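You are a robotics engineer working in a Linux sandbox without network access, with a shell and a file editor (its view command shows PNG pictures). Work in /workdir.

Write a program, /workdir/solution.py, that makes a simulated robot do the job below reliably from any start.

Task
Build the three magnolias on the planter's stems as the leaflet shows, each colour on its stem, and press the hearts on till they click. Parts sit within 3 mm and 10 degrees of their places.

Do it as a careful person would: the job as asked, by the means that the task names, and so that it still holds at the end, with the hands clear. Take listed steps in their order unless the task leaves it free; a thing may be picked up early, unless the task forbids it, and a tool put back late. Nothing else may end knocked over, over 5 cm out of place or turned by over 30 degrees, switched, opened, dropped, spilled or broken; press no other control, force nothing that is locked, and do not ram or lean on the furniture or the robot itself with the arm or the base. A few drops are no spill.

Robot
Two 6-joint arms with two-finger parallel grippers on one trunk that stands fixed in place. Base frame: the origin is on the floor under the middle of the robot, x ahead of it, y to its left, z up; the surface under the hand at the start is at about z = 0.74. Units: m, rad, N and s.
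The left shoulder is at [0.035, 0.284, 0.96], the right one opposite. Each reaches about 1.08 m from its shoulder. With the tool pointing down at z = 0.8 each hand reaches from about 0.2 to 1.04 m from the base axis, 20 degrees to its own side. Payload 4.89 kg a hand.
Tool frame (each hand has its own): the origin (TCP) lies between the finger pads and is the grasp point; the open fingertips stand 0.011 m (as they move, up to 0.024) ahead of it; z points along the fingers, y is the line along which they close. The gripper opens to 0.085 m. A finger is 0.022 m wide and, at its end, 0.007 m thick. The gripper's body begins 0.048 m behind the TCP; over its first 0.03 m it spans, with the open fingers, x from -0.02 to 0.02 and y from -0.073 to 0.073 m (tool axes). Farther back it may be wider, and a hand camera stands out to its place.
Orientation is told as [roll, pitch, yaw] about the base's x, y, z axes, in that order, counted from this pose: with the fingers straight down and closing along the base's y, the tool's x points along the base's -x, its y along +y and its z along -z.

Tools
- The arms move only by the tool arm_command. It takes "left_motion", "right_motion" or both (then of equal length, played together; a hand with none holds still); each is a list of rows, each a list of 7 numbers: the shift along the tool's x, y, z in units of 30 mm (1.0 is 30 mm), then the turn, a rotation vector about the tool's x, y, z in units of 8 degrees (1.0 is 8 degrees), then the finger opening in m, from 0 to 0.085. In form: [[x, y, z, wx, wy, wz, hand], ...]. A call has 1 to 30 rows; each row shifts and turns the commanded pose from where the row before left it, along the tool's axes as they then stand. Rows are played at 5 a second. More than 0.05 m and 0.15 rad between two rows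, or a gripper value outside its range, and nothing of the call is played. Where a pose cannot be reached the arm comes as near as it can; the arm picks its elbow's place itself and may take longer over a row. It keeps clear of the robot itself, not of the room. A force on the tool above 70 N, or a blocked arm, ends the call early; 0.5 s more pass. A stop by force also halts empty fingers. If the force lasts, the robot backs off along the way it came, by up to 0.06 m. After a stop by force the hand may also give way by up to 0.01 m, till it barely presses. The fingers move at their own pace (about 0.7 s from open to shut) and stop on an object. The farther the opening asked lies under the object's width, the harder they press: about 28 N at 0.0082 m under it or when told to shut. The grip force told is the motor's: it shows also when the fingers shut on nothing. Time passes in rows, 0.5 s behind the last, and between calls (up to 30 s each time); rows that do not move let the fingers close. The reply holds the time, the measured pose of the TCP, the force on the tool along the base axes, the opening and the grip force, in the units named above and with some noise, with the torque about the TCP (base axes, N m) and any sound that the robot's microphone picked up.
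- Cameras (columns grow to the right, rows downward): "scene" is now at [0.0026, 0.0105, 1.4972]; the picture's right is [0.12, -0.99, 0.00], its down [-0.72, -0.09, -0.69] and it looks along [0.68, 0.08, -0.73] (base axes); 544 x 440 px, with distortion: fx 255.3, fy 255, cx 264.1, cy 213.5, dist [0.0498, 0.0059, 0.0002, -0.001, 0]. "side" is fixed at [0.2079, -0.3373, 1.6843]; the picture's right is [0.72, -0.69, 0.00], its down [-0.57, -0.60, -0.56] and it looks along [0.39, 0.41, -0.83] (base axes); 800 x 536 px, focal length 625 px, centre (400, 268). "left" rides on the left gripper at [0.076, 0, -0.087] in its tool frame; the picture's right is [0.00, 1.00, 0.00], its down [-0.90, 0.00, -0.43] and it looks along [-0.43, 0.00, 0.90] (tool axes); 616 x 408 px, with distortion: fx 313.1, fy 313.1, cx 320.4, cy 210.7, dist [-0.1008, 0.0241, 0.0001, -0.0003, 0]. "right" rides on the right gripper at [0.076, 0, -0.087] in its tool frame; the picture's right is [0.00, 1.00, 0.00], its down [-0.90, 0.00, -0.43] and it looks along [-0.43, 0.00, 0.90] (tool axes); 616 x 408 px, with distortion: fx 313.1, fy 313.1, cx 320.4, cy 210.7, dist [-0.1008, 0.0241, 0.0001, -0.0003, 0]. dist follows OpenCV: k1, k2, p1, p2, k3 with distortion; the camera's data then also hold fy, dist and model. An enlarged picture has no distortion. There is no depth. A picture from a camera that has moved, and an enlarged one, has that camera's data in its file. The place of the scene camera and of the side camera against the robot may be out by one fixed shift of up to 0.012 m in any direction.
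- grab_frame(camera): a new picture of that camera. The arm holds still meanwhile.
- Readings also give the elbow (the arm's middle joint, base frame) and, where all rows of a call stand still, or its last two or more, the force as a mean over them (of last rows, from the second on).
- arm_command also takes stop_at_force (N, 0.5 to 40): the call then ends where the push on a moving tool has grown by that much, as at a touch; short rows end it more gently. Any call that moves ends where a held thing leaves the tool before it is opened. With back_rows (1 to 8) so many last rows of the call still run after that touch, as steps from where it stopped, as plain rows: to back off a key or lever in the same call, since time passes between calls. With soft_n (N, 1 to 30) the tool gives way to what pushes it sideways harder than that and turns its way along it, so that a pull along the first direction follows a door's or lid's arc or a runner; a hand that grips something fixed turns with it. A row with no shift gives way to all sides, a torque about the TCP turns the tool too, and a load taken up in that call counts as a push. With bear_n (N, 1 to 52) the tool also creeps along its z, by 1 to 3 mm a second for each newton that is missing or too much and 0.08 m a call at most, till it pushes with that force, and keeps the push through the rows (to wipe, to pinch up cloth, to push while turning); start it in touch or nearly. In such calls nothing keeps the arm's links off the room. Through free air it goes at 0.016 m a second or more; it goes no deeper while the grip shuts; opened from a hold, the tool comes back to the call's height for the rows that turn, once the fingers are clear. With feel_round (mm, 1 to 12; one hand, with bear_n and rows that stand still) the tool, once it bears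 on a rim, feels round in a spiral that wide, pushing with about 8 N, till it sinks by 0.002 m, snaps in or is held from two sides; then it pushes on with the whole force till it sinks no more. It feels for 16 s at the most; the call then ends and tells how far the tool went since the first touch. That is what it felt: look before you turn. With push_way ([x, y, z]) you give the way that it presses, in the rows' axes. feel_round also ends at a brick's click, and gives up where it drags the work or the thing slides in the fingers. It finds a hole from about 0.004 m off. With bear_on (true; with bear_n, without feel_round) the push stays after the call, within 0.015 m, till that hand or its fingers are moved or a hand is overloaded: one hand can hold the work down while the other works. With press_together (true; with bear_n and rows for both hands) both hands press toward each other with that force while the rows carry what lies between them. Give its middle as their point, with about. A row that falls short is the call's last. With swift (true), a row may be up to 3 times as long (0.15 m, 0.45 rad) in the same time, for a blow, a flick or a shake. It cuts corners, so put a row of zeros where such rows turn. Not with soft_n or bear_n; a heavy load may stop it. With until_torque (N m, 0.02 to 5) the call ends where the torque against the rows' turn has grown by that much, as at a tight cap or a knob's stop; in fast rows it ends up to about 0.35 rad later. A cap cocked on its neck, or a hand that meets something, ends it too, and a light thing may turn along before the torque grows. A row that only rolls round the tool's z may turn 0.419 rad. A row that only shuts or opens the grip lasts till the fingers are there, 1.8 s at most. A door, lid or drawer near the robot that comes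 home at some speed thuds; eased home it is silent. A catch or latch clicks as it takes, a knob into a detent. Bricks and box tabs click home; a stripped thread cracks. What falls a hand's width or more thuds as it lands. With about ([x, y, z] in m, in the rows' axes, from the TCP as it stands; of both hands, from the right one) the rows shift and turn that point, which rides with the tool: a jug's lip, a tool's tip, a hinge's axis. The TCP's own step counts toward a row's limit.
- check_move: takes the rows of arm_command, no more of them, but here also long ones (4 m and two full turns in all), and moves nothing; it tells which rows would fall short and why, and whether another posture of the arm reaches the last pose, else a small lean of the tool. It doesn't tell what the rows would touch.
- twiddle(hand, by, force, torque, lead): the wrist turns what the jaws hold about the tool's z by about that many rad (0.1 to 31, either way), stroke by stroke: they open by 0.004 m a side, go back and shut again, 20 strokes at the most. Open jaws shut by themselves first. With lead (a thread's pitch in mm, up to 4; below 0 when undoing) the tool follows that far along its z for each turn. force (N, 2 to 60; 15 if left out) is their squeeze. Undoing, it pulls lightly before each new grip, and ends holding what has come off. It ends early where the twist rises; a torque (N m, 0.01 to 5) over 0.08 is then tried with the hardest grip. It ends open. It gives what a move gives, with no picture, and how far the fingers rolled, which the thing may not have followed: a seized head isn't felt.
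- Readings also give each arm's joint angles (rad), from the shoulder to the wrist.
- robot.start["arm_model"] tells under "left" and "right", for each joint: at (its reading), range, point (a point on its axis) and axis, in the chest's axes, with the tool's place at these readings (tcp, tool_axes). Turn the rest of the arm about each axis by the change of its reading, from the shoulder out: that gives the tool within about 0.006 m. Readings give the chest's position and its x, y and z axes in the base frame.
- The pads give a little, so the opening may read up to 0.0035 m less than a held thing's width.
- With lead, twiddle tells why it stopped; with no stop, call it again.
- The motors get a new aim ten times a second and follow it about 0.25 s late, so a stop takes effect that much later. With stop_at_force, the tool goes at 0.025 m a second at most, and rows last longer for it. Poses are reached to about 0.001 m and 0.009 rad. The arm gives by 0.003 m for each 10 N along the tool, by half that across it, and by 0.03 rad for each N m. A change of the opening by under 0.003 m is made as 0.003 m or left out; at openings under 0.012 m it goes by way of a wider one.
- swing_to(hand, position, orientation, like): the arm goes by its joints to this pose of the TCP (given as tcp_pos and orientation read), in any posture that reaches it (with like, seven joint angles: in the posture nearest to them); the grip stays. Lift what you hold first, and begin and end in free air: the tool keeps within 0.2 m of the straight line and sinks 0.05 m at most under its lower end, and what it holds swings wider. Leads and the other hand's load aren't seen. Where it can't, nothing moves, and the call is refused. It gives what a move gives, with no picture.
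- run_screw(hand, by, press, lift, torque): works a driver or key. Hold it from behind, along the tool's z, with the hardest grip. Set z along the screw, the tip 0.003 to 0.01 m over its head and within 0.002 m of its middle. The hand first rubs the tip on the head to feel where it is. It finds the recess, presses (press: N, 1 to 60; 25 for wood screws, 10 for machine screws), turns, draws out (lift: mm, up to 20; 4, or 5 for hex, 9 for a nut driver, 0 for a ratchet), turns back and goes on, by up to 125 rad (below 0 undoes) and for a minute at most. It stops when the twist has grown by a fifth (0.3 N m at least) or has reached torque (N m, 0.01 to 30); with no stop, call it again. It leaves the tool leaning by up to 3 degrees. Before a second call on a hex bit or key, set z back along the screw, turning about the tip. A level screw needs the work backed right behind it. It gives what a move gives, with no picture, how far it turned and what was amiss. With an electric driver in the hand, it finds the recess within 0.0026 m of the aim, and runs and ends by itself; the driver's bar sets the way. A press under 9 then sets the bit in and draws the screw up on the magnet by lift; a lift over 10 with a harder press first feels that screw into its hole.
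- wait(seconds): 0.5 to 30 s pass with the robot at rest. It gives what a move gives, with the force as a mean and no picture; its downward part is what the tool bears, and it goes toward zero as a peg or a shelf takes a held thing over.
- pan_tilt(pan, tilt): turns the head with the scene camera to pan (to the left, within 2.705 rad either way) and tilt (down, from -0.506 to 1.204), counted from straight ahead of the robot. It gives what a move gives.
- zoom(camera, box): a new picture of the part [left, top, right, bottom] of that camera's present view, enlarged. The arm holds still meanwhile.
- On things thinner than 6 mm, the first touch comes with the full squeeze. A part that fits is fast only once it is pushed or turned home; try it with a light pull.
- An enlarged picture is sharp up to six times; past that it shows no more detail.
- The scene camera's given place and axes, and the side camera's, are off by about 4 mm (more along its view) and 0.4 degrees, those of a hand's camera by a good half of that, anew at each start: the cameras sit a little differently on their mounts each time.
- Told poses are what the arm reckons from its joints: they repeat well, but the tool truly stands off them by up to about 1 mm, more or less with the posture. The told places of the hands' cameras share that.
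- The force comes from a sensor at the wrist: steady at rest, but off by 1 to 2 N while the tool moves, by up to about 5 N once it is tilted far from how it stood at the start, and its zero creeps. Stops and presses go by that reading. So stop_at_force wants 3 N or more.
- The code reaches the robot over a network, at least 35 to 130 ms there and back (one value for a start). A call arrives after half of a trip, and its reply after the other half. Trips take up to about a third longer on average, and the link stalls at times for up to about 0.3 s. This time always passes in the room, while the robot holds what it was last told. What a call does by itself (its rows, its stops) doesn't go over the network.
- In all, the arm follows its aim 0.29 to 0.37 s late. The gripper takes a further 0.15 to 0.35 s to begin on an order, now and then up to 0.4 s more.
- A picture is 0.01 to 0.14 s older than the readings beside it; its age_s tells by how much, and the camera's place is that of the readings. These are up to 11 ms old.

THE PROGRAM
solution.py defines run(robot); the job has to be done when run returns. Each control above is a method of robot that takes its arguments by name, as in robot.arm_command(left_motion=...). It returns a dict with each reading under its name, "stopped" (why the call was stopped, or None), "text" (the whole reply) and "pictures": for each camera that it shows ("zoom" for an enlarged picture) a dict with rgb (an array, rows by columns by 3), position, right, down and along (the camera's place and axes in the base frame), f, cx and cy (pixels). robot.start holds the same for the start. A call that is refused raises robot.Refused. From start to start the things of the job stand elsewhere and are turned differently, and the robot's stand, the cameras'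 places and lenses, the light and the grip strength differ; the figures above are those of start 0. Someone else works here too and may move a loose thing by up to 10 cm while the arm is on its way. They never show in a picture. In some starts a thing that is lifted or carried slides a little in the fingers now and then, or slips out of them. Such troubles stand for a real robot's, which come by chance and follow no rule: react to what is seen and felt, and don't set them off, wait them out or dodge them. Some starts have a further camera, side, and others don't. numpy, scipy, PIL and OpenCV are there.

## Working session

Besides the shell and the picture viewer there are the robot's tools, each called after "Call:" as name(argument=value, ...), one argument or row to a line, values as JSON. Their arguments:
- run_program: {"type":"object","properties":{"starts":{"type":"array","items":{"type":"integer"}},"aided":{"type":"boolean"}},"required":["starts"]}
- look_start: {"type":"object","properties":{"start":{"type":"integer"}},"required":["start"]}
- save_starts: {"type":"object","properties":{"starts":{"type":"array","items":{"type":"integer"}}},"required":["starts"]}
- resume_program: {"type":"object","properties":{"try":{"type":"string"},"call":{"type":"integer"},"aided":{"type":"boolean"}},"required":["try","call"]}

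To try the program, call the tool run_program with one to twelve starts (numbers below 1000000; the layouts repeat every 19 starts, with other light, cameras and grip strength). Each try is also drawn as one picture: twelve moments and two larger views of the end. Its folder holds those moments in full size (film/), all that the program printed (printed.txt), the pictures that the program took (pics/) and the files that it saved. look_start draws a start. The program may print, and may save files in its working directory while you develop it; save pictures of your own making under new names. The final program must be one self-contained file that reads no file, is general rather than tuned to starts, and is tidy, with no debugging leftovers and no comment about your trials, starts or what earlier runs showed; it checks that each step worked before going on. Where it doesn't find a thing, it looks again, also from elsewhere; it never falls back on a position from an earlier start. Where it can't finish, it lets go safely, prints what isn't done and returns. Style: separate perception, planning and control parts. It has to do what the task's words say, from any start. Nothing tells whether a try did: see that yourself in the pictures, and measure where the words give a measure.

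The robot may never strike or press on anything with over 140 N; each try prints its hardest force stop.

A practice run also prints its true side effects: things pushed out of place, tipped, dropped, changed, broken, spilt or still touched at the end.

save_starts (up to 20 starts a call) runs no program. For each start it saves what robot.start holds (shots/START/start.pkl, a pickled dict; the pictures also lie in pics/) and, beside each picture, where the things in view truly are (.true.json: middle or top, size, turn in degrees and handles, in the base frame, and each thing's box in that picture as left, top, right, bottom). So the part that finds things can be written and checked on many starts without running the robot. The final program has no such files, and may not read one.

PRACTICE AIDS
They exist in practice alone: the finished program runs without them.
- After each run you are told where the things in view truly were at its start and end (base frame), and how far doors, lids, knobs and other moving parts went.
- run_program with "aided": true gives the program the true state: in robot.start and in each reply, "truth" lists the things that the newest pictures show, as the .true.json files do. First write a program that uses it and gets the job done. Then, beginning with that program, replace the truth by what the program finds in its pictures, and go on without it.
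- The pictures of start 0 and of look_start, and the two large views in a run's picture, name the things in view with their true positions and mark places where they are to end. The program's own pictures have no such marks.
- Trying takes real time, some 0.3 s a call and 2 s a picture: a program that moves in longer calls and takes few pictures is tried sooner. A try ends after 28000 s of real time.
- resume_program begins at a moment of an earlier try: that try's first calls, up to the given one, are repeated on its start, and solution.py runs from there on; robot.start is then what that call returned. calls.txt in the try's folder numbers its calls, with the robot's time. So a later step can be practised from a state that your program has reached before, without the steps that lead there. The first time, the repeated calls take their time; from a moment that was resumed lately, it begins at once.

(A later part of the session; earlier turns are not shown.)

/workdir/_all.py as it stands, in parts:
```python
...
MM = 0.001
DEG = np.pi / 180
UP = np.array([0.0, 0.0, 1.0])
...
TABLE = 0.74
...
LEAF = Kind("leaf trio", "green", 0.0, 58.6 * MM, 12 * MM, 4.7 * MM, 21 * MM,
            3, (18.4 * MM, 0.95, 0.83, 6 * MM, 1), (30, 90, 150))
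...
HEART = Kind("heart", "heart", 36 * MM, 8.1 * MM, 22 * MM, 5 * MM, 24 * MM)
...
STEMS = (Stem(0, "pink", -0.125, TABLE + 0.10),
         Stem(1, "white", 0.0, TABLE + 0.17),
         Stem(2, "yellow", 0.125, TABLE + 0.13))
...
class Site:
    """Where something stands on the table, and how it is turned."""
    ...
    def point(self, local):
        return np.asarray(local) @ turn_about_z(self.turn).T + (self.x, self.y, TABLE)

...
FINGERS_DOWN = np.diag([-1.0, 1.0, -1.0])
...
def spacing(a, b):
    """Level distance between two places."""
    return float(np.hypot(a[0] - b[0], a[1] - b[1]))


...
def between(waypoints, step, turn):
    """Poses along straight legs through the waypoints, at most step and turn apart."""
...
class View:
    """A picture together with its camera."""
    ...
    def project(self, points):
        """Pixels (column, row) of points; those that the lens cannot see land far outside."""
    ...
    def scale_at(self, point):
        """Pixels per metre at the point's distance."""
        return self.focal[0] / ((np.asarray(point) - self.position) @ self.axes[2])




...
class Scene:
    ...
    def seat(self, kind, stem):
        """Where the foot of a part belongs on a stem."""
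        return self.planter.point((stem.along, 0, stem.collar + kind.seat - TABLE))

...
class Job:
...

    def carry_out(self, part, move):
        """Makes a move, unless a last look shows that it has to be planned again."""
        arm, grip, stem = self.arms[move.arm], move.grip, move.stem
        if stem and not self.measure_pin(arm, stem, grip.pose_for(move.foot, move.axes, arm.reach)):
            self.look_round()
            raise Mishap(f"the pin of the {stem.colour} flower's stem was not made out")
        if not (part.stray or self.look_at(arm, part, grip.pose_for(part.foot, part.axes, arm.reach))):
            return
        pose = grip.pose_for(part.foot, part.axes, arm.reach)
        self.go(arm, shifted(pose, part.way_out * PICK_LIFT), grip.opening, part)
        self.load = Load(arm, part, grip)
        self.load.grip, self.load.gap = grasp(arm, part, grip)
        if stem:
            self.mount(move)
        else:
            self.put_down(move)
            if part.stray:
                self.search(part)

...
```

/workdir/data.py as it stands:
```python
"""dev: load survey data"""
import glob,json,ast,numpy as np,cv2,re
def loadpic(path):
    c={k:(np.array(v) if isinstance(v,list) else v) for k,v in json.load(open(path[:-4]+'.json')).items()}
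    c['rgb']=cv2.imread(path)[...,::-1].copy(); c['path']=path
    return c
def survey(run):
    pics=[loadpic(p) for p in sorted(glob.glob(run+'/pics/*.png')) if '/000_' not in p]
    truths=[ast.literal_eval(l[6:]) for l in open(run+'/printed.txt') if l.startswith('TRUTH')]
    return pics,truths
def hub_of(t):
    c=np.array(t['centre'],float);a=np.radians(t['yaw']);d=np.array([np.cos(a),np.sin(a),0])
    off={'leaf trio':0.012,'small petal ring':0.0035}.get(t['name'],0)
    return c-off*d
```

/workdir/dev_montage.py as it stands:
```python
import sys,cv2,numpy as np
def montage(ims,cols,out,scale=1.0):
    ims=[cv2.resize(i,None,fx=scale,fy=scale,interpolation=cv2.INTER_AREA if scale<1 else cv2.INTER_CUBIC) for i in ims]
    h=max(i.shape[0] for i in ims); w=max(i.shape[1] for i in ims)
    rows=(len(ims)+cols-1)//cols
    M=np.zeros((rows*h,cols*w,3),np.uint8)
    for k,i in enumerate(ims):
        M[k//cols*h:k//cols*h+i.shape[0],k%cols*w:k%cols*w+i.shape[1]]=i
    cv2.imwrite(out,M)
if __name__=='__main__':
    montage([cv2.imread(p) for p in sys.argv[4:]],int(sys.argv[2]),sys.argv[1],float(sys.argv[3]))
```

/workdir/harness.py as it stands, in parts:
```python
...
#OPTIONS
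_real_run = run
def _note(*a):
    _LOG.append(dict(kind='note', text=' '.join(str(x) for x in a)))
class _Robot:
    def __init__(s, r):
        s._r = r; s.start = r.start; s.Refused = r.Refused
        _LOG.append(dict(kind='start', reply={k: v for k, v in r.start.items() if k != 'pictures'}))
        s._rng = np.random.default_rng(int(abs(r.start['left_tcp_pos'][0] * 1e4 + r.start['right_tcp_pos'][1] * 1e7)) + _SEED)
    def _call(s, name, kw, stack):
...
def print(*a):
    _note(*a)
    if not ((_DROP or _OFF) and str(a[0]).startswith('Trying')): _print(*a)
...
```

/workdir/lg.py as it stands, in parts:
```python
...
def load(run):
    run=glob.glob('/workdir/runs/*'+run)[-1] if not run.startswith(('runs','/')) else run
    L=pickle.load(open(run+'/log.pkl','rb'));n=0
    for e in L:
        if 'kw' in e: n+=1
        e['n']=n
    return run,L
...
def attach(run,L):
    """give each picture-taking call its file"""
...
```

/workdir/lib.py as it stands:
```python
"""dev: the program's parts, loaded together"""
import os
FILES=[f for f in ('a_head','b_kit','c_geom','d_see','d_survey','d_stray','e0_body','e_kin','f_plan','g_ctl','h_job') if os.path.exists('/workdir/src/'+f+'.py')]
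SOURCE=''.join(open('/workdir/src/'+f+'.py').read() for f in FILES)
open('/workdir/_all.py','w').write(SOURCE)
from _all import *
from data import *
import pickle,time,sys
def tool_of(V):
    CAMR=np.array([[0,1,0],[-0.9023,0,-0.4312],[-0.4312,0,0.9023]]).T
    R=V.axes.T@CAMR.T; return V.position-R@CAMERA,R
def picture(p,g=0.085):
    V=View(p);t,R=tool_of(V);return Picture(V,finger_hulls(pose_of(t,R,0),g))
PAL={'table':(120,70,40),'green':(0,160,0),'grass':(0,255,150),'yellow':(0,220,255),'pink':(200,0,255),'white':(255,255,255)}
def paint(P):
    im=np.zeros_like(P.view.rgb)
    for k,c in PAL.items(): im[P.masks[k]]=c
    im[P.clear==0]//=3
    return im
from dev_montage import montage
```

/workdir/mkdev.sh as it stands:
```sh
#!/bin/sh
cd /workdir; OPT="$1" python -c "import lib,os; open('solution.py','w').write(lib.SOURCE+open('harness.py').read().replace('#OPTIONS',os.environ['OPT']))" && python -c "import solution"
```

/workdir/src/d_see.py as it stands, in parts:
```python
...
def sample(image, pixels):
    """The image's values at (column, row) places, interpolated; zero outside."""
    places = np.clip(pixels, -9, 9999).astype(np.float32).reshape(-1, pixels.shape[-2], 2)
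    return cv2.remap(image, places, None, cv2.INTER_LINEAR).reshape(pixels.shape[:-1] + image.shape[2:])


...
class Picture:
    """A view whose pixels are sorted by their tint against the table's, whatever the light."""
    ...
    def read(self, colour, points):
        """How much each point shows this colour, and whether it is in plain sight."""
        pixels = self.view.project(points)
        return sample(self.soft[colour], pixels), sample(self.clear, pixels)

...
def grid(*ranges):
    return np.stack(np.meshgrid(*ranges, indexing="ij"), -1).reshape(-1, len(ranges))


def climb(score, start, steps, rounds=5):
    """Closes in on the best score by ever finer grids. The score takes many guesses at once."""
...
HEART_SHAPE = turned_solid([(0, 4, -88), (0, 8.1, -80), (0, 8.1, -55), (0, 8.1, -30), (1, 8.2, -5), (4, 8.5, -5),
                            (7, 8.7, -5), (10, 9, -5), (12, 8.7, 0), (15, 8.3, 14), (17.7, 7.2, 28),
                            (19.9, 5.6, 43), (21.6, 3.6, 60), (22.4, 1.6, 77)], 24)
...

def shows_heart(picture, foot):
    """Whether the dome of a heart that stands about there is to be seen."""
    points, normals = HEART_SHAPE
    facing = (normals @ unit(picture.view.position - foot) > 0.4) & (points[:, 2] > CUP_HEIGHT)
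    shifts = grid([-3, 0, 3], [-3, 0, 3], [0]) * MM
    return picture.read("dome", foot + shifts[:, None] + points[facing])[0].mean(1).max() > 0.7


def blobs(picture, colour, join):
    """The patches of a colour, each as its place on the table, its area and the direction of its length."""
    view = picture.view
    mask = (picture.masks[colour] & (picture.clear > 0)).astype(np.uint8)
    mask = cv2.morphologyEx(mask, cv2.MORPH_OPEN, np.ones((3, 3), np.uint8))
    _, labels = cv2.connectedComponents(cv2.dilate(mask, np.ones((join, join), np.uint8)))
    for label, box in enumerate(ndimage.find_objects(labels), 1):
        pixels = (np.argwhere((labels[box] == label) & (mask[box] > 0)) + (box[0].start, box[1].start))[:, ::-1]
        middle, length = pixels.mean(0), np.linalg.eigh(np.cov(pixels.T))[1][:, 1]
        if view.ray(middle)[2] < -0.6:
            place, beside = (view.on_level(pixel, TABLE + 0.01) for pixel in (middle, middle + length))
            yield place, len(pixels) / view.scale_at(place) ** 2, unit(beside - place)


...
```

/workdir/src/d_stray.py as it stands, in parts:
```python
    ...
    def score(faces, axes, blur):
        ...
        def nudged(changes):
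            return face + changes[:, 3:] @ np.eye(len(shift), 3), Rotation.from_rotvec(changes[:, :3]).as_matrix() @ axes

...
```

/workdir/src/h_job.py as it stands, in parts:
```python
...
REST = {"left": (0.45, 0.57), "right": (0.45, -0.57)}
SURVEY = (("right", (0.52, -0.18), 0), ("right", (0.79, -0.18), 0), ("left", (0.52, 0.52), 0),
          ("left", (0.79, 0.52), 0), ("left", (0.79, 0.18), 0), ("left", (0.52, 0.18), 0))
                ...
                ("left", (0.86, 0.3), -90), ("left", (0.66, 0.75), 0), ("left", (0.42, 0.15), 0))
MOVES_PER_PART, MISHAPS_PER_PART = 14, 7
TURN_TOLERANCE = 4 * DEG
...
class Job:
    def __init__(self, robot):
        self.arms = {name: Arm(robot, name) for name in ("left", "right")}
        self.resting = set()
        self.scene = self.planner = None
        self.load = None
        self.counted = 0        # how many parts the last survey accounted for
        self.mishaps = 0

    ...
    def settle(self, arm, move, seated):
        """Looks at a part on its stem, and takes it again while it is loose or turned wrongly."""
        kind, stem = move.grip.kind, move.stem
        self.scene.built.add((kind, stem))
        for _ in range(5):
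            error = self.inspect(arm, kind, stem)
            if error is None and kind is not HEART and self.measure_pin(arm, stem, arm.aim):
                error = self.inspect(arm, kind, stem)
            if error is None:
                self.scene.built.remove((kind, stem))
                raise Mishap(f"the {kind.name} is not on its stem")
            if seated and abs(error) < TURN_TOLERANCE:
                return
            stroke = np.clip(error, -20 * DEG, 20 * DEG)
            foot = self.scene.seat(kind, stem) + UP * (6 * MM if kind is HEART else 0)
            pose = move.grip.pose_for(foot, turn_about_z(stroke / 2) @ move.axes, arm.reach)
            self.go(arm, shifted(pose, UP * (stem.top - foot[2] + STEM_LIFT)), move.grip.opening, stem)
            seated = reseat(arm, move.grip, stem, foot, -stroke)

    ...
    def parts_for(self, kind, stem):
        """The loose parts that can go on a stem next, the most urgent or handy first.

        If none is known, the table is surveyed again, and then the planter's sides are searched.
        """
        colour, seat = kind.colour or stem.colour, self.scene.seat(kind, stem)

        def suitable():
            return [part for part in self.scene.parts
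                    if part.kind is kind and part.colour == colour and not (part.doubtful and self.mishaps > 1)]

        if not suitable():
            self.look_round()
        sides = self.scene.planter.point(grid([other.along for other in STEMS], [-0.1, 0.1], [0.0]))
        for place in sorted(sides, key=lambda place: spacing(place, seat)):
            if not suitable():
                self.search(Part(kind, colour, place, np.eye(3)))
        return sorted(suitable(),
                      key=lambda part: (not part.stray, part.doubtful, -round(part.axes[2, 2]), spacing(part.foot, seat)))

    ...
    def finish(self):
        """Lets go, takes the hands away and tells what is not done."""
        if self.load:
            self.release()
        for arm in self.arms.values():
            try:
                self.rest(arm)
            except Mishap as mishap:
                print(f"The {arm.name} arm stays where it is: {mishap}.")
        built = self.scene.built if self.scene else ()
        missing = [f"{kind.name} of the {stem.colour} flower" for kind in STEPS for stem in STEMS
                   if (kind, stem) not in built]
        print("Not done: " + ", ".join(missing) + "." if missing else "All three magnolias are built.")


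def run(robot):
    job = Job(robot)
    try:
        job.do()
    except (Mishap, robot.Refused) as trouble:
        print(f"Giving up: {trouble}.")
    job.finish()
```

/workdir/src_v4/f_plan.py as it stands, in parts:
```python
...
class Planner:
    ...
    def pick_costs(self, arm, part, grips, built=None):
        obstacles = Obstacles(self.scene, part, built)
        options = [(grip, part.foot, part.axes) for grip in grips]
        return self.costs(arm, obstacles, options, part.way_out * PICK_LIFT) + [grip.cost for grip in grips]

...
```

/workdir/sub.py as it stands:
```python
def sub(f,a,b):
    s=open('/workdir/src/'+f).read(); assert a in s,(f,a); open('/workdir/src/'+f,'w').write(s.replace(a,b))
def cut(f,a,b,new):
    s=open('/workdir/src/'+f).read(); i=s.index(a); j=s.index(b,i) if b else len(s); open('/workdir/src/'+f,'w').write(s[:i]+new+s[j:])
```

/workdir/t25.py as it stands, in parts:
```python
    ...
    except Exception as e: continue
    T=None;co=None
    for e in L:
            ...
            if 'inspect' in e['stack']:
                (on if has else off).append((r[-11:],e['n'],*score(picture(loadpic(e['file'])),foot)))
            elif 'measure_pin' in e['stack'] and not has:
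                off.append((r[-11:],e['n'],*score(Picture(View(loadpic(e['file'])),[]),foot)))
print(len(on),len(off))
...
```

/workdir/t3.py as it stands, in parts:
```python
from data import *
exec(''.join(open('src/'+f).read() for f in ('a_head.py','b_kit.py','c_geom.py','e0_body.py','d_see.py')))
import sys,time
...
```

```bash
cd /workdir && cat > t26.py <<'EOF'
from lib import *
from lg import load,attach
ims=[]
for r,n in (('017_start74',829),('014_start58',642),('017_start71',430),('013_start45',295),('012_start39',356),('017_start73',499),('013_start46',304),('016_start69',412)):
    run,L=load(r);P=attach(run,L);T=None
    for e in L:
        if e.get('reply',{}).get('truth'): T=e['reply']['truth'][:13]
        if e.get('name')=='carry_out': co=e['data']
        if e['n']==n and 'file' in e: break
    site=Site(*T[0]['centre'][:2],np.radians(T[0]['yaw']));st=STEMS[co['stem']]
    foot=site.point((st.along,0,st.collar+HEART.seat-TABLE))
    V=View(loadpic(e['file']));pic=Picture(V,[]);c=V.project(foot+UP*0.012);h=int(0.03*V.scale_at(foot))
    def crop(im): return cv2.resize(cv2.getRectSubPix(np.ascontiguousarray(im),(2*h,2*h),tuple(map(float,c))),(280,280),interpolation=cv2.INTER_CUBIC)
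    m=np.zeros_like(V.rgb);m[pic.masks['dome']]=(0,120,0);m[pic.masks['cup']]=(0,140,255)
    ims.append(np.vstack([cv2.putText(crop(V.rgb[...,::-1]),r[-2:]+' %d'%n,(5,20),0,0.6,(0,0,255),2),crop(m)]))
montage(ims,4,'v/a.png',0.9)
EOF
python t26.py
```

```text
(no output)
```

View /workdir/v/a.png

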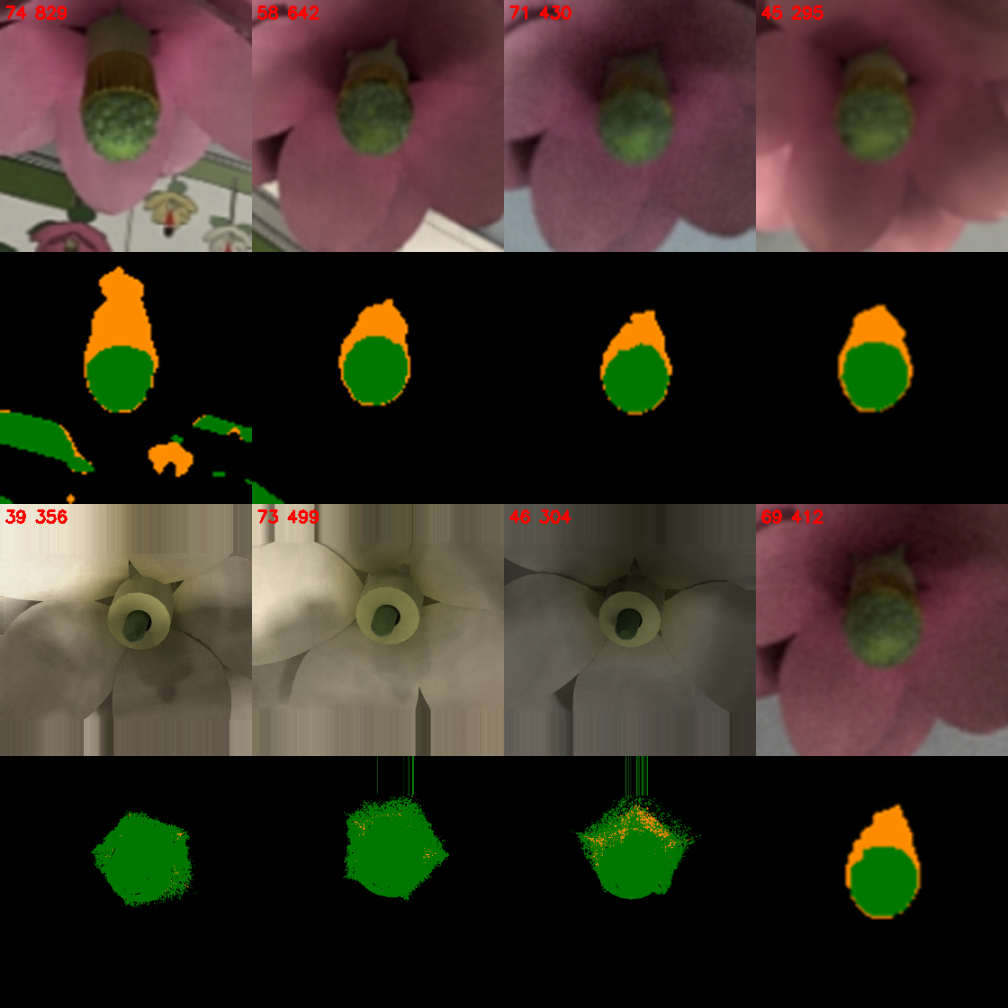

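```bash
cd /workdir && sed -i 's/facing = .*/facing = points[:, 2] > ZZ/; s/^on,off=.*/on,off=[],[];ZZ=float(sys.argv[1])*MM/' t25.py && python t25.py 17 | sed 's/np.float32//g' && python t25.py 19 | sed 's/np.float32//g'
```

```text
71 251
[('017_start74', 829, (0.2591444), (0.66082877)), ('017_start77', 279, (0.51106656), (0.7954089)), ('018_start79', 457, (0.5591019), (0.82798487)), ('013_start47', 320, (0.8504388), (0.8742237)), ('014_start58', 642, (0.4897449), (0.8746533)), ('013_start45', 295, (0.6405913), (0.8777418))]
[('012_start39', 356, (0.30743375), (0.72899693)), ('012_start39', 372, (0.2794723), (0.7214837)), ('012_start39', 366, (0.3963546), (0.7104805)), ('012_start39', 358, (0.39781693), (0.7084475)), ('017_start73', 499, (0.25349507), (0.6898791)), ('012_start39', 364, (0.27964896), (0.68844765)), ('017_start73', 522, (0.24755496), (0.6831336)), ('012_start39', 374, (0.33103383), (0.68276304))]
71 251
[('017_start74', 829, (0.22363652), (0.6735995)), ('017_start77', 279, (0.539432), (0.8848001)), ('018_start79', 457, (0.59636974), (0.92205364)), ('014_start56', 522, (0.6092859), (0.95600486)), ('014_start55', 1047, (0.61823493), (0.9619966)), ('018_start81', 462, (0.70445704), (0.9623406))]
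[('012_start39', 372, (0.2441205), (0.7866042)), ('012_start39', 358, (0.37078813), (0.786568)), ('012_start39', 356, (0.28456667), (0.78236294)), ('012_start39', 366, (0.37772644), (0.762635)), ('012_start39', 364, (0.24789956), (0.7546246)), ('012_start39', 374, (0.31580877), (0.746516)), ('017_start73', 499, (0.19363305), (0.7320603)), ('017_start73', 522, (0.19248895), (0.7259941))]
```

```bash
cd /workdir && python - <<'EOF'
s=open('t25.py').read()
s=s.replace("T=None;co=None","T=None;co=None;CE={'left':np.zeros(3),'right':np.zeros(3)};cam=None")
s=s.replace("        if e.get('name')=='carry_out'","        if 'file' in e: cam=e['kw']['camera']\n        if e.get('name')=='camera_error' and e['data']['misfit']<0.0004: CE[cam]=e['data']['error']\n        if e.get('name')=='carry_out'")
s=s.replace("picture(loadpic(e['file']))","fix(picture(loadpic(e['file'])),CE[cam])").replace("Picture(View(loadpic(e['file'])),[])","fix(Picture(View(loadpic(e['file'])),[]),CE[cam],e,cam)")
s=s.replace("on,off=[]","""def fix(p,ce,e=None,cam=None):
    R=tool_of(p.view)[1] if e is None else Rotation.from_euler('xyz',e['reply'][cam+'_orientation']).as_matrix()@FINGERS_DOWN
    p.view.position=p.view.position+R@ce;return p
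on,off=[]""",1)
open('t25.py','w').write(s)
EOF
python t25.py 19 | sed 's/np.float32//g'
```

```text
Traceback (most recent call last):
  File "/workdir/t25.py", line 31, in <module>
    off.append((r[-11:],e['n'],*score(fix(Picture(View(loadpic(e['file'])),[]),CE[cam],e,cam),foot)))
                                      ~~~^^^^^^^^^^^^^^^^^^^^^^^^^^^^^^^^^^^^^^^^^^^^^^^^^^^^
  File "/workdir/t25.py", line 12, in fix
    R=tool_of(p.view)[1] if e is None else Rotation.from_euler('xyz',e['reply'][cam+'_orientation']).as_matrix()@FINGERS_DOWN
                                                                     ~~~~~~~~~~^^^^^^^^^^^^^^^^^^^^
KeyError: 'left_orientation'
```

```bash
cd /workdir && python - <<'EOF'
s=open('t25.py').read()
s=s.replace("Rotation.from_euler('xyz',e['reply'][cam+'_orientation'])","Rotation.from_euler('xyz',ORI[cam])")
s=s.replace("        if 'file' in e: cam=","        for c in ('left','right'):\n            if c+'_orientation' in e.get('reply',{}): ORI[c]=e['reply'][c+'_orientation']\n        if 'file' in e: cam=")
s=s.replace("on,off=[]","ORI={};on,off=[]",1)
open('t25.py','w').write(s)
EOF
python t25.py 19 | sed 's/np.float32//g'
```

```text
71 251
[('017_start74', 829, (0.31032568), (0.7471203)), ('014_start58', 642, (0.6608338), (0.9499427)), ('017_start73', 577, (0.7297359), (0.96665245)), ('016_start69', 412, (0.7655113), (0.9764538)), ('014_start54', 617, (0.7683838), (0.97908676)), ('017_start74', 638, (0.68090636), (0.98313415))]
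[('016_start70', 418, (0.27029645), (0.6962968)), ('018_start81', 409, (0.17814201), (0.6519362)), ('017_start77', 341, (0.17312278), (0.64994395)), ('016_start70', 459, (0.18029836), (0.6472304)), ('017_start77', 307, (0.169815), (0.5704569)), ('018_start82', 590, (0.15668894), (0.56948036)), ('013_start45', 279, (0.15311319), (0.5683827)), ('018_start80', 589, (0.15275711), (0.54926205))]
```

```bash
cd /workdir && python - <<'EOF'
from sub import *
cut('d_see.py','def shows_heart(','def blobs(','''def shows_heart(picture, foot):
    """Whether the crown of a heart that stands about there is to be seen."""
    crown = HEART_SHAPE[0][HEART_SHAPE[0][:, 2] > HEART.height - 3 * MM]
    shifts = grid([-3, 0, 3], [-3, 0, 3], [0]) * MM
    return picture.read("dome", foot + shifts[:, None] + crown)[0].mean(1).max() > 0.73


''')
sub('h_job.py','''        self.scene.built.add((kind, stem))
        for _ in range(5):
''','''        self.scene.built.add((kind, stem))
        for _ in range(6):
''')
sub('h_job.py','''            if seated and abs(error) < TURN_TOLERANCE:
                return
''','''            if seated and abs(error) < TURN_TOLERANCE:
                self.done.add((kind, stem))
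                return
''')
sub('h_job.py','''        self.counted = 0 ''','''        self.done = set()       # (kind, stem) of the parts that were seen to sit as they should
        self.counted = 0 ''')
sub('h_job.py','''        built = self.scene.built if self.scene else ()
''','')
sub('h_job.py','if (kind, stem) not in built]','if (kind, stem) not in self.done]')
EOF
./mkdev.sh "_OFF=0.5"
```

```text
(no output)
```

Call:
run_program(
  starts=[81,80],
  aided=true,
)

```text
start 81: the program ran to its end; ended at 827 s after 483 calls; force stops 0; side effects: none; picture: runs/019_start81/film.png
truly, at the start (base frame, m): mirrored planter middle [0.905, 0.265, 0.847], turned -82.0 degrees; leaf trio middle [0.667, 0.615, 0.746], turned -71.0 degrees; large petal ring middle [0.814, -0.184, 0.751], turned 89.0 degrees; small petal ring middle [0.654, 0.299, 0.754], turned 135.0 degrees; leaf trio middle [0.898, -0.003, 0.746], turned -38.0 degrees; large petal ring middle [0.725, 0.419, 0.751], turned -1.0 degrees; small petal ring middle [0.639, -0.13, 0.754], turned -28.0 degrees; leaf trio middle [0.899, 0.507, 0.746], turned -17.0 degrees; large petal ring middle [0.834, 0.666, 0.751], turned 170.0 degrees; small petal ring middle [0.773, 0.152, 0.754], turned -176.0 degrees; flower heart middle [0.668, 0.11, 0.748], turned 60.0 degrees; flower heart middle [0.661, 0.043, 0.748], turned -46.0 degrees; flower heart middle [0.724, 0.025, 0.748], turned 47.0 degrees
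truly, at the end (base frame, m): mirrored planter middle [0.906, 0.265, 0.847], turned -82.0 degrees; leaf trio middle [0.93, 0.132, 0.876], turned -51.0 degrees; large petal ring middle [0.89, 0.389, 0.863], turned 158.0 degrees; small petal ring middle [0.889, 0.392, 0.878], turned 92.0 degrees; leaf trio middle [0.918, 0.267, 0.916], turned 7.0 degrees; large petal ring middle [0.906, 0.265, 0.933], turned -13.0 degrees; small petal ring middle [0.907, 0.266, 0.948], turned 30.0 degrees; leaf trio middle [0.897, 0.379, 0.846], turned -53.0 degrees; large petal ring middle [0.922, 0.142, 0.893], turned 118.0 degrees; small petal ring middle [0.92, 0.141, 0.908], turned -177.0 degrees; flower heart middle [0.889, 0.389, 0.887], turned -141.0 degrees; flower heart middle [0.922, 0.141, 0.917], turned -139.0 degrees; flower heart middle [0.906, 0.265, 0.957], turned -93.0 degrees
All three magnolias are built.

start 80: the program ran to its end; ended at 763 s after 436 calls; force stops 0; side effects: none; picture: runs/019_start80/film.png
truly, at the start (base frame, m): mirrored planter middle [0.754, 0.206, 0.847], turned -87.0 degrees; leaf trio middle [0.577, 0.57, 0.746], turned -91.0 degrees; large petal ring middle [0.514, -0.23, 0.751], turned 133.0 degrees; small petal ring middle [0.533, 0.258, 0.754], turned -27.0 degrees; leaf trio middle [0.779, -0.109, 0.746], turned -38.0 degrees; large petal ring middle [0.627, 0.446, 0.751], turned 83.0 degrees; small petal ring middle [0.719, -0.251, 0.754], turned -153.0 degrees; leaf trio middle [0.756, 0.494, 0.746], turned -14.0 degrees; large petal ring middle [0.75, 0.691, 0.751], turned -111.0 degrees; small petal ring middle [0.597, -0.034, 0.754], turned -140.0 degrees; flower heart middle [0.609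, 0.048, 0.748], turned 71.0 degrees; flower heart middle [0.639, 0.277, 0.748], turned 24.0 degrees; flower heart middle [0.595, 0.106, 0.748], turned 18.0 degrees; magnolia leaflet middle [0.949, 0.268, 0.873], turned -93.0 degrees
truly, at the end (base frame, m): mirrored planter middle [0.754, 0.206, 0.847], turned -87.0 degrees; leaf trio middle [0.748, 0.08, 0.876], turned -177.0 degrees; large petal ring middle [0.747, 0.331, 0.863], turned -143.0 degrees; small petal ring middle [0.749, 0.332, 0.878], turned 17.0 degrees; leaf trio middle [0.765, 0.207, 0.916], turned 1.0 degrees; large petal ring middle [0.753, 0.206, 0.933], turned 44.0 degrees; small petal ring middle [0.752, 0.204, 0.948], turned -119.0 degrees; leaf trio middle [0.753, 0.321, 0.846], turned -56.0 degrees; large petal ring middle [0.76, 0.081, 0.893], turned 172.0 degrees; small petal ring middle [0.76, 0.08, 0.908], turned -110.0 degrees; flower heart middle [0.76, 0.082, 0.917], turned -40.0 degrees; flower heart middle [0.747, 0.331, 0.887], turned 159.0 degrees; flower heart middle [0.754, 0.206, 0.957], turned -129.0 degrees
All three magnolias are built.
```

```bash
cd /workdir && python judge.py '019*' && python st.py 019_start81 019_start80 | cut -c1-200 && for r in 019_start81 019_start80; do python lg.py $r | grep -c '!OFF'; done; cat judge.py
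```

```text
019_start80 worst 2.3 mm 4 deg []
019_start81 worst 2.2 mm 1 deg []
== start81
408 RECOVER the heart did not click
drops 0
== start80
284 RECOVER ng left the tool; the commanded pose is now the measured one
drops 0
7
10
"""dev: end state of aided runs against the task's tolerances"""
from lib import *
from lg import load
import glob
COL=['green','pink','pink','green','white','white','green','yellow','yellow',None,None,None]
def judge(T,COLS=None):
    p=T[0];site=Site(*p['centre'][:2],np.radians(p['yaw']));worst=[0,0];bad=[]
    for kind in STEPS:
        for stem in STEMS:
            seat=site.point((stem.along,0,stem.collar+kind.seat-TABLE))+UP*kind.height/2
            t=min((t for t in T[1:13] if t['name'].endswith(kind.name)),key=lambda t:np.linalg.norm(hub_of(t)-seat))
            d=np.linalg.norm(hub_of(t)-seat)*1e3
            y=abs(np.degrees(wrap(np.radians(t['yaw']-p['yaw']-kind.turns[stem.index]),2*np.pi/kind.petals))) if kind.petals else 0
            worst=np.maximum(worst,[d,y])
            if d>2.8 or y>5 or t.get('tilt',0)>4: bad.append('%s/%s d%.0f y%.0f t%s'%(kind.name[:5],stem.colour,d,y,t.get('tilt')))
    return 'worst %.1f mm %.0f deg %s'%(*worst,bad)
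if __name__=='__main__':
  for run in sorted(sum((glob.glob('/workdir/runs/'+a) for a in sys.argv[1:]),[])):
    run,L=load(run)
    T=[e['reply']['truth'] for e in L if 'truth' in e.get('reply',{})][-1]
    print(run[-11:],judge(T))
```

```bash
cd /workdir && python - <<'EOF'
import re
for f in ('a_head','b_kit','c_geom','d_see','d_survey','d_stray','e0_body','e_kin','f_plan','g_ctl','h_job'):
    p='src/'+f+'.py';s=open(p).read().strip('\n')+'\n'
    open(p,'w').write(s if f=='a_head' else '\n\n'+s)
EOF
python -c "import lib" && awk 'length>120{print FILENAME":"FNR": "length}' src/*.py; python -m pyflakes _all.py 2>&1 | head; python -m pycodestyle --max-line-length=120 _all.py 2>&1 | head; grep -n '#' _all.py | grep -v '=====' | cut -c1-150
```

```text
src/d_stray.py:56: 121
src/d_stray.py:63: 121
src/d_stray.py:65: 123
src/e0_body.py:21: 121
src/f_plan.py:140: 122
src/f_plan.py:195: 123
src/f_plan.py:222: 121
src/g_ctl.py:72: 121
src/h_job.py:167: 125
src/h_job.py:191: 131
src/h_job.py:323: 122
src/h_job.py:358: 122
python3.13: No module named pyflakes
python3.13: No module named pycodestyle
22:# The kit, and the plan on its leaflet
24:# A part's frame has its origin in the middle of the part's foot, z along the bore and x along a
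25:# petal. The planter's frame has x along the row of stems, from the short one to the medium one.
34:HEART_STANCES = np.array([0, 90, 122, 180]) * DEG     # on its foot, its side, its dome's flank, its head
41:    colour: str             # empty if it comes in the flowers' three colours
42:    seat: float             # height of its foot over the stem's collar
45:    finger_height: float    # how high over its foot the fingertips hold it
46:    opening: float          # how far the fingers stand open around it
48:    petal: tuple = ()       # half width, skew, bluntness, rise and curl of a petal
49:    turns: tuple = (0, 0, 0)    # its turn against the planter on each stem, in degrees
66:    along: float            # its place along the planter
67:    collar: float           # height of its collar
87:    match: float = 1.0      # how well the picture fitted it
147:# Geometry
149:# A tool pose is six numbers: the TCP, a lean (a level rotation vector) and a yaw. The yaw is not
150:# wrapped, so that poses can be interpolated without crossing the wrist's stop.
266:# Perception: colours and shapes
400:PLAIN_EDGES = 1.15      # how strong the edges of a pin or a hub are at least, when it is really there
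607:# Perception: the whole table
724:    parts: list = field(default_factory=list)       # the loose ones
725:    built: set = field(default_factory=set)         # (kind, stem) of the others
726:    usable: np.ndarray = None       # cells where the table is bare but for loose parts
727:    clutter: np.ndarray = None      # for each cell and height, how far off unknown things are
782:# Perception: parts that have fallen and may lie anyhow
877:# Planning
1331:# Control
1334:TOUCH = 4.0             # N: a touch that ends a careful move
1335:PRESS = 18.0            # N: the push that clicks a heart home
1567:# The job
1587:    gap: float = None       # between the fingers, when they took it
1596:        self.done = set()       # (kind, stem) of the parts that were seen to sit as they should
1597:        self.counted = 0        # how many parts the last survey accounted for
1600:    # ---- getting about
1635:    # ---- looking
1783:    # ---- handling
```

```bash
cd /workdir && for x in d_stray.py:56 d_stray.py:63 d_stray.py:65 e0_body.py:21 f_plan.py:140 f_plan.py:195 f_plan.py:222 g_ctl.py:72 h_job.py:167 h_job.py:191 h_job.py:323 h_job.py:358; do sed -n "${x#*:}p" src/${x%:*}; done; python - <<'EOF'
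import ast,re
s=open('/workdir/_all.py').read();t=ast.parse(s)
names=[n.name for n in ast.walk(t) if isinstance(n,(ast.FunctionDef,ast.ClassDef))]
for n in t.body:
    if isinstance(n,ast.Assign):
        names+=[x.id for tt in n.targets for x in ast.walk(tt) if isinstance(x,ast.Name)]
    if isinstance(n,(ast.Import,ast.ImportFrom)): names+=[a.asname or a.name for a in n.names]
print('unused:',[n for n in set(names) if len(re.findall(r'\b'+n+r'\b',s))<2])
for f in ast.walk(t):
    if isinstance(f,ast.FunctionDef):
        st={x.id for x in ast.walk(f) if isinstance(x,ast.Name) and isinstance(x.ctx,ast.Store)}|{a.arg for a in f.args.args}
        ld={x.id for x in ast.walk(f) if isinstance(x,ast.Name) and isinstance(x.ctx,ast.Load)}
        if st-ld-{'_','self'}: print(f.name,st-ld-{'_','self'})
EOF
```

```text
            (inside, seen), (outside, _) = (picture.read(colour, points + side * blur * normals) for side in (-1.5, 1.5))
            return face + changes[:, 3:] @ np.eye(len(shift), 3), Rotation.from_rotvec(changes[:, :3]).as_matrix() @ axes
        change, match = climb(lambda changes: score(*nudged(changes), MM), np.zeros(3 + len(shift)), [turn] * 3 + shift, 4)
    chain = [(half + 0.0035, end - 0.005, 0.006), (half + 0.004, end - 0.018, 0.007), (half + 0.007, end - 0.032, 0.008),
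        return [(place - UP * (OUTLINES[part.kind][0] @ axes[2]).min(), turn @ axes) for axes in tipped for turn in turns]
            return [lying_grip(part, twist * DEG, pitch * DEG) for twist, pitches in ((0, (45, 52, 60)), (180, (-45, -38)))
                totals = self.pick_costs(arm, part, [grip for grip, _, _ in choices], built) + [c for _, _, c in choices]
            poses = [pose for a, b in zip(corners[:-1], corners[1:]) for pose in (*between([a, b], 0.045, 7.5 * DEG), b)]
            ring = min(rings, key=lambda part: (part.colour == "white", spacing(part.foot, self.scene.seat(LEAF, STEMS[1]))))
        for turn, within, times, off_height in ((0, 5 * MM, 6, 2.5 * MM), (40, 12 * MM, 4, 3.5 * MM), (-40, 12 * MM, 4, 4.5 * MM)):
        on_pins = [stem.top + 0.06 - arm.aim[2] for stem in STEMS if spacing(arm.aim, self.scene.seat(LEAF, stem)) < 0.03]
                      key=lambda part: (not part.stray, part.doubtful, -round(part.axes[2, 2]), spacing(part.foot, seat)))
unused: []
```

```bash
cd /workdir && python - <<'EOF'
from sub import *
sub('d_stray.py','''            (inside, seen), (outside, _) = (picture.read(colour, points + side * blur * normals) for side in (-1.5, 1.5))
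''','''            inside, seen = picture.read(colour, points - 1.5 * blur * normals)
            outside, _ = picture.read(colour, points + 1.5 * blur * normals)
''')
sub('d_stray.py','''            return face + changes[:, 3:] @ np.eye(len(shift), 3), Rotation.from_rotvec(changes[:, :3]).as_matrix() @ axes
''','''            turns = Rotation.from_rotvec(changes[:, :3]).as_matrix()
            return face + changes[:, 3:] @ np.eye(len(shift), 3), turns @ axes
''')
sub('d_stray.py','''        change, match = climb(lambda changes: score(*nudged(changes), MM), np.zeros(3 + len(shift)), [turn] * 3 + shift, 4)
''','''        steps = [turn] * 3 + shift
        change, match = climb(lambda changes: score(*nudged(changes), MM), np.zeros(len(steps)), steps, 4)
''')
sub('e0_body.py','''0.007), (half + 0.007, end - 0.032, 0.008),
             (half + 0.014,''','''0.007),
             (half + 0.007, end - 0.032, 0.008), (half + 0.014,''')
sub('f_plan.py','''.min(), turn @ axes) for axes in tipped for turn in turns]''','''.min(), turn @ axes)
                for axes in tipped for turn in turns]''')
sub('f_plan.py','''pitch * DEG) for twist, pitches in ((0, (45, 52, 60)), (180, (-45, -38)))
                    for pitch in pitches if part.lying]''','''pitch * DEG)
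                    for twist, pitches in ((0, (45, 52, 60)), (180, (-45, -38))) for pitch in pitches if part.lying]''')
sub('f_plan.py','''                totals = self.pick_costs(arm, part, [grip for grip, _, _ in choices], built) + [c for _, _, c in choices]
''','''                totals = self.pick_costs(arm, part, [grip for grip, _, _ in choices], built)
                totals += [cost for _, _, cost in choices]
''')
sub('g_ctl.py','''            poses = [pose for a, b in zip(corners[:-1], corners[1:]) for pose in (*between([a, b], 0.045, 7.5 * DEG), b)]
''','''            poses = [pose for a, b in zip(corners[:-1], corners[1:])
                     for pose in (*between([a, b], 0.045, 7.5 * DEG), b)]
''')
sub('h_job.py','''            ring = min(rings, key=lambda part: (part.colour == "white", spacing(part.foot, self.scene.seat(LEAF, STEMS[1]))))
''','''            middle = self.scene.seat(LEAF, STEMS[1])
            ring = min(rings, key=lambda part: (part.colour == "white", spacing(part.foot, middle)))
''')
sub('h_job.py','''        for turn, within, times, off_height in ((0, 5 * MM, 6, 2.5 * MM), (40, 12 * MM, 4, 3.5 * MM), (-40, 12 * MM, 4, 4.5 * MM)):
''','''        for turn, times, within, off_height in PIN_LOOKS:
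''')
sub('h_job.py','''MOVES_PER_PART, ''','''# Looks at a pin: the hand's turn in degrees, the enlargement, and how far off the tip may be, sideways and in height.
PIN_LOOKS = ((0, 6, 5 * MM, 2.5 * MM), (40, 4, 12 * MM, 3.5 * MM), (-40, 4, 12 * MM, 4.5 * MM))
MOVES_PER_PART, ''')
sub('h_job.py','''        on_pins = [stem.top + 0.06 - arm.aim[2] for stem in STEMS if spacing''','''        on_pins = [stem.top + 0.06 - arm.aim[2] for stem in STEMS
                   if spacing''')
sub('h_job.py','''        return sorted(suitable(),
                      key=lambda part: (not part.stray, part.doubtful, -round(part.axes[2, 2]), spacing(part.foot, seat)))''','''        return sorted(suitable(), key=lambda part: (not part.stray, part.doubtful, -round(part.axes[2, 2]),
                                                    spacing(part.foot, seat)))''')
sub('h_job.py','''    except (Mishap, robot.Refused) as trouble:
''','''    except Exception as trouble:    # whatever it was, the hands still have to let go and leave
''')
sub('h_job.py','''SURVEY = (("right", (0.52''','''# Stations of a survey: the arm, its place and its yaw in degrees.
SURVEY = (("right", (0.52''')
s=open('harness.py').read()
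s=s.replace("_real_run = run\n","_real_run = run\n_do = Job.do\ndef _do2(s):\n    try: _do(s)\n    except Exception:\n        print(traceback.format_exc()[-900:]); raise\nJob.do = _do2\n")
open('harness.py','w').write(s)
EOF
python -c "import lib" && awk 'length>120{print FILENAME":"FNR": "length}' src/*.py; ./mkdev.sh ""
```

```text
(no output)
```

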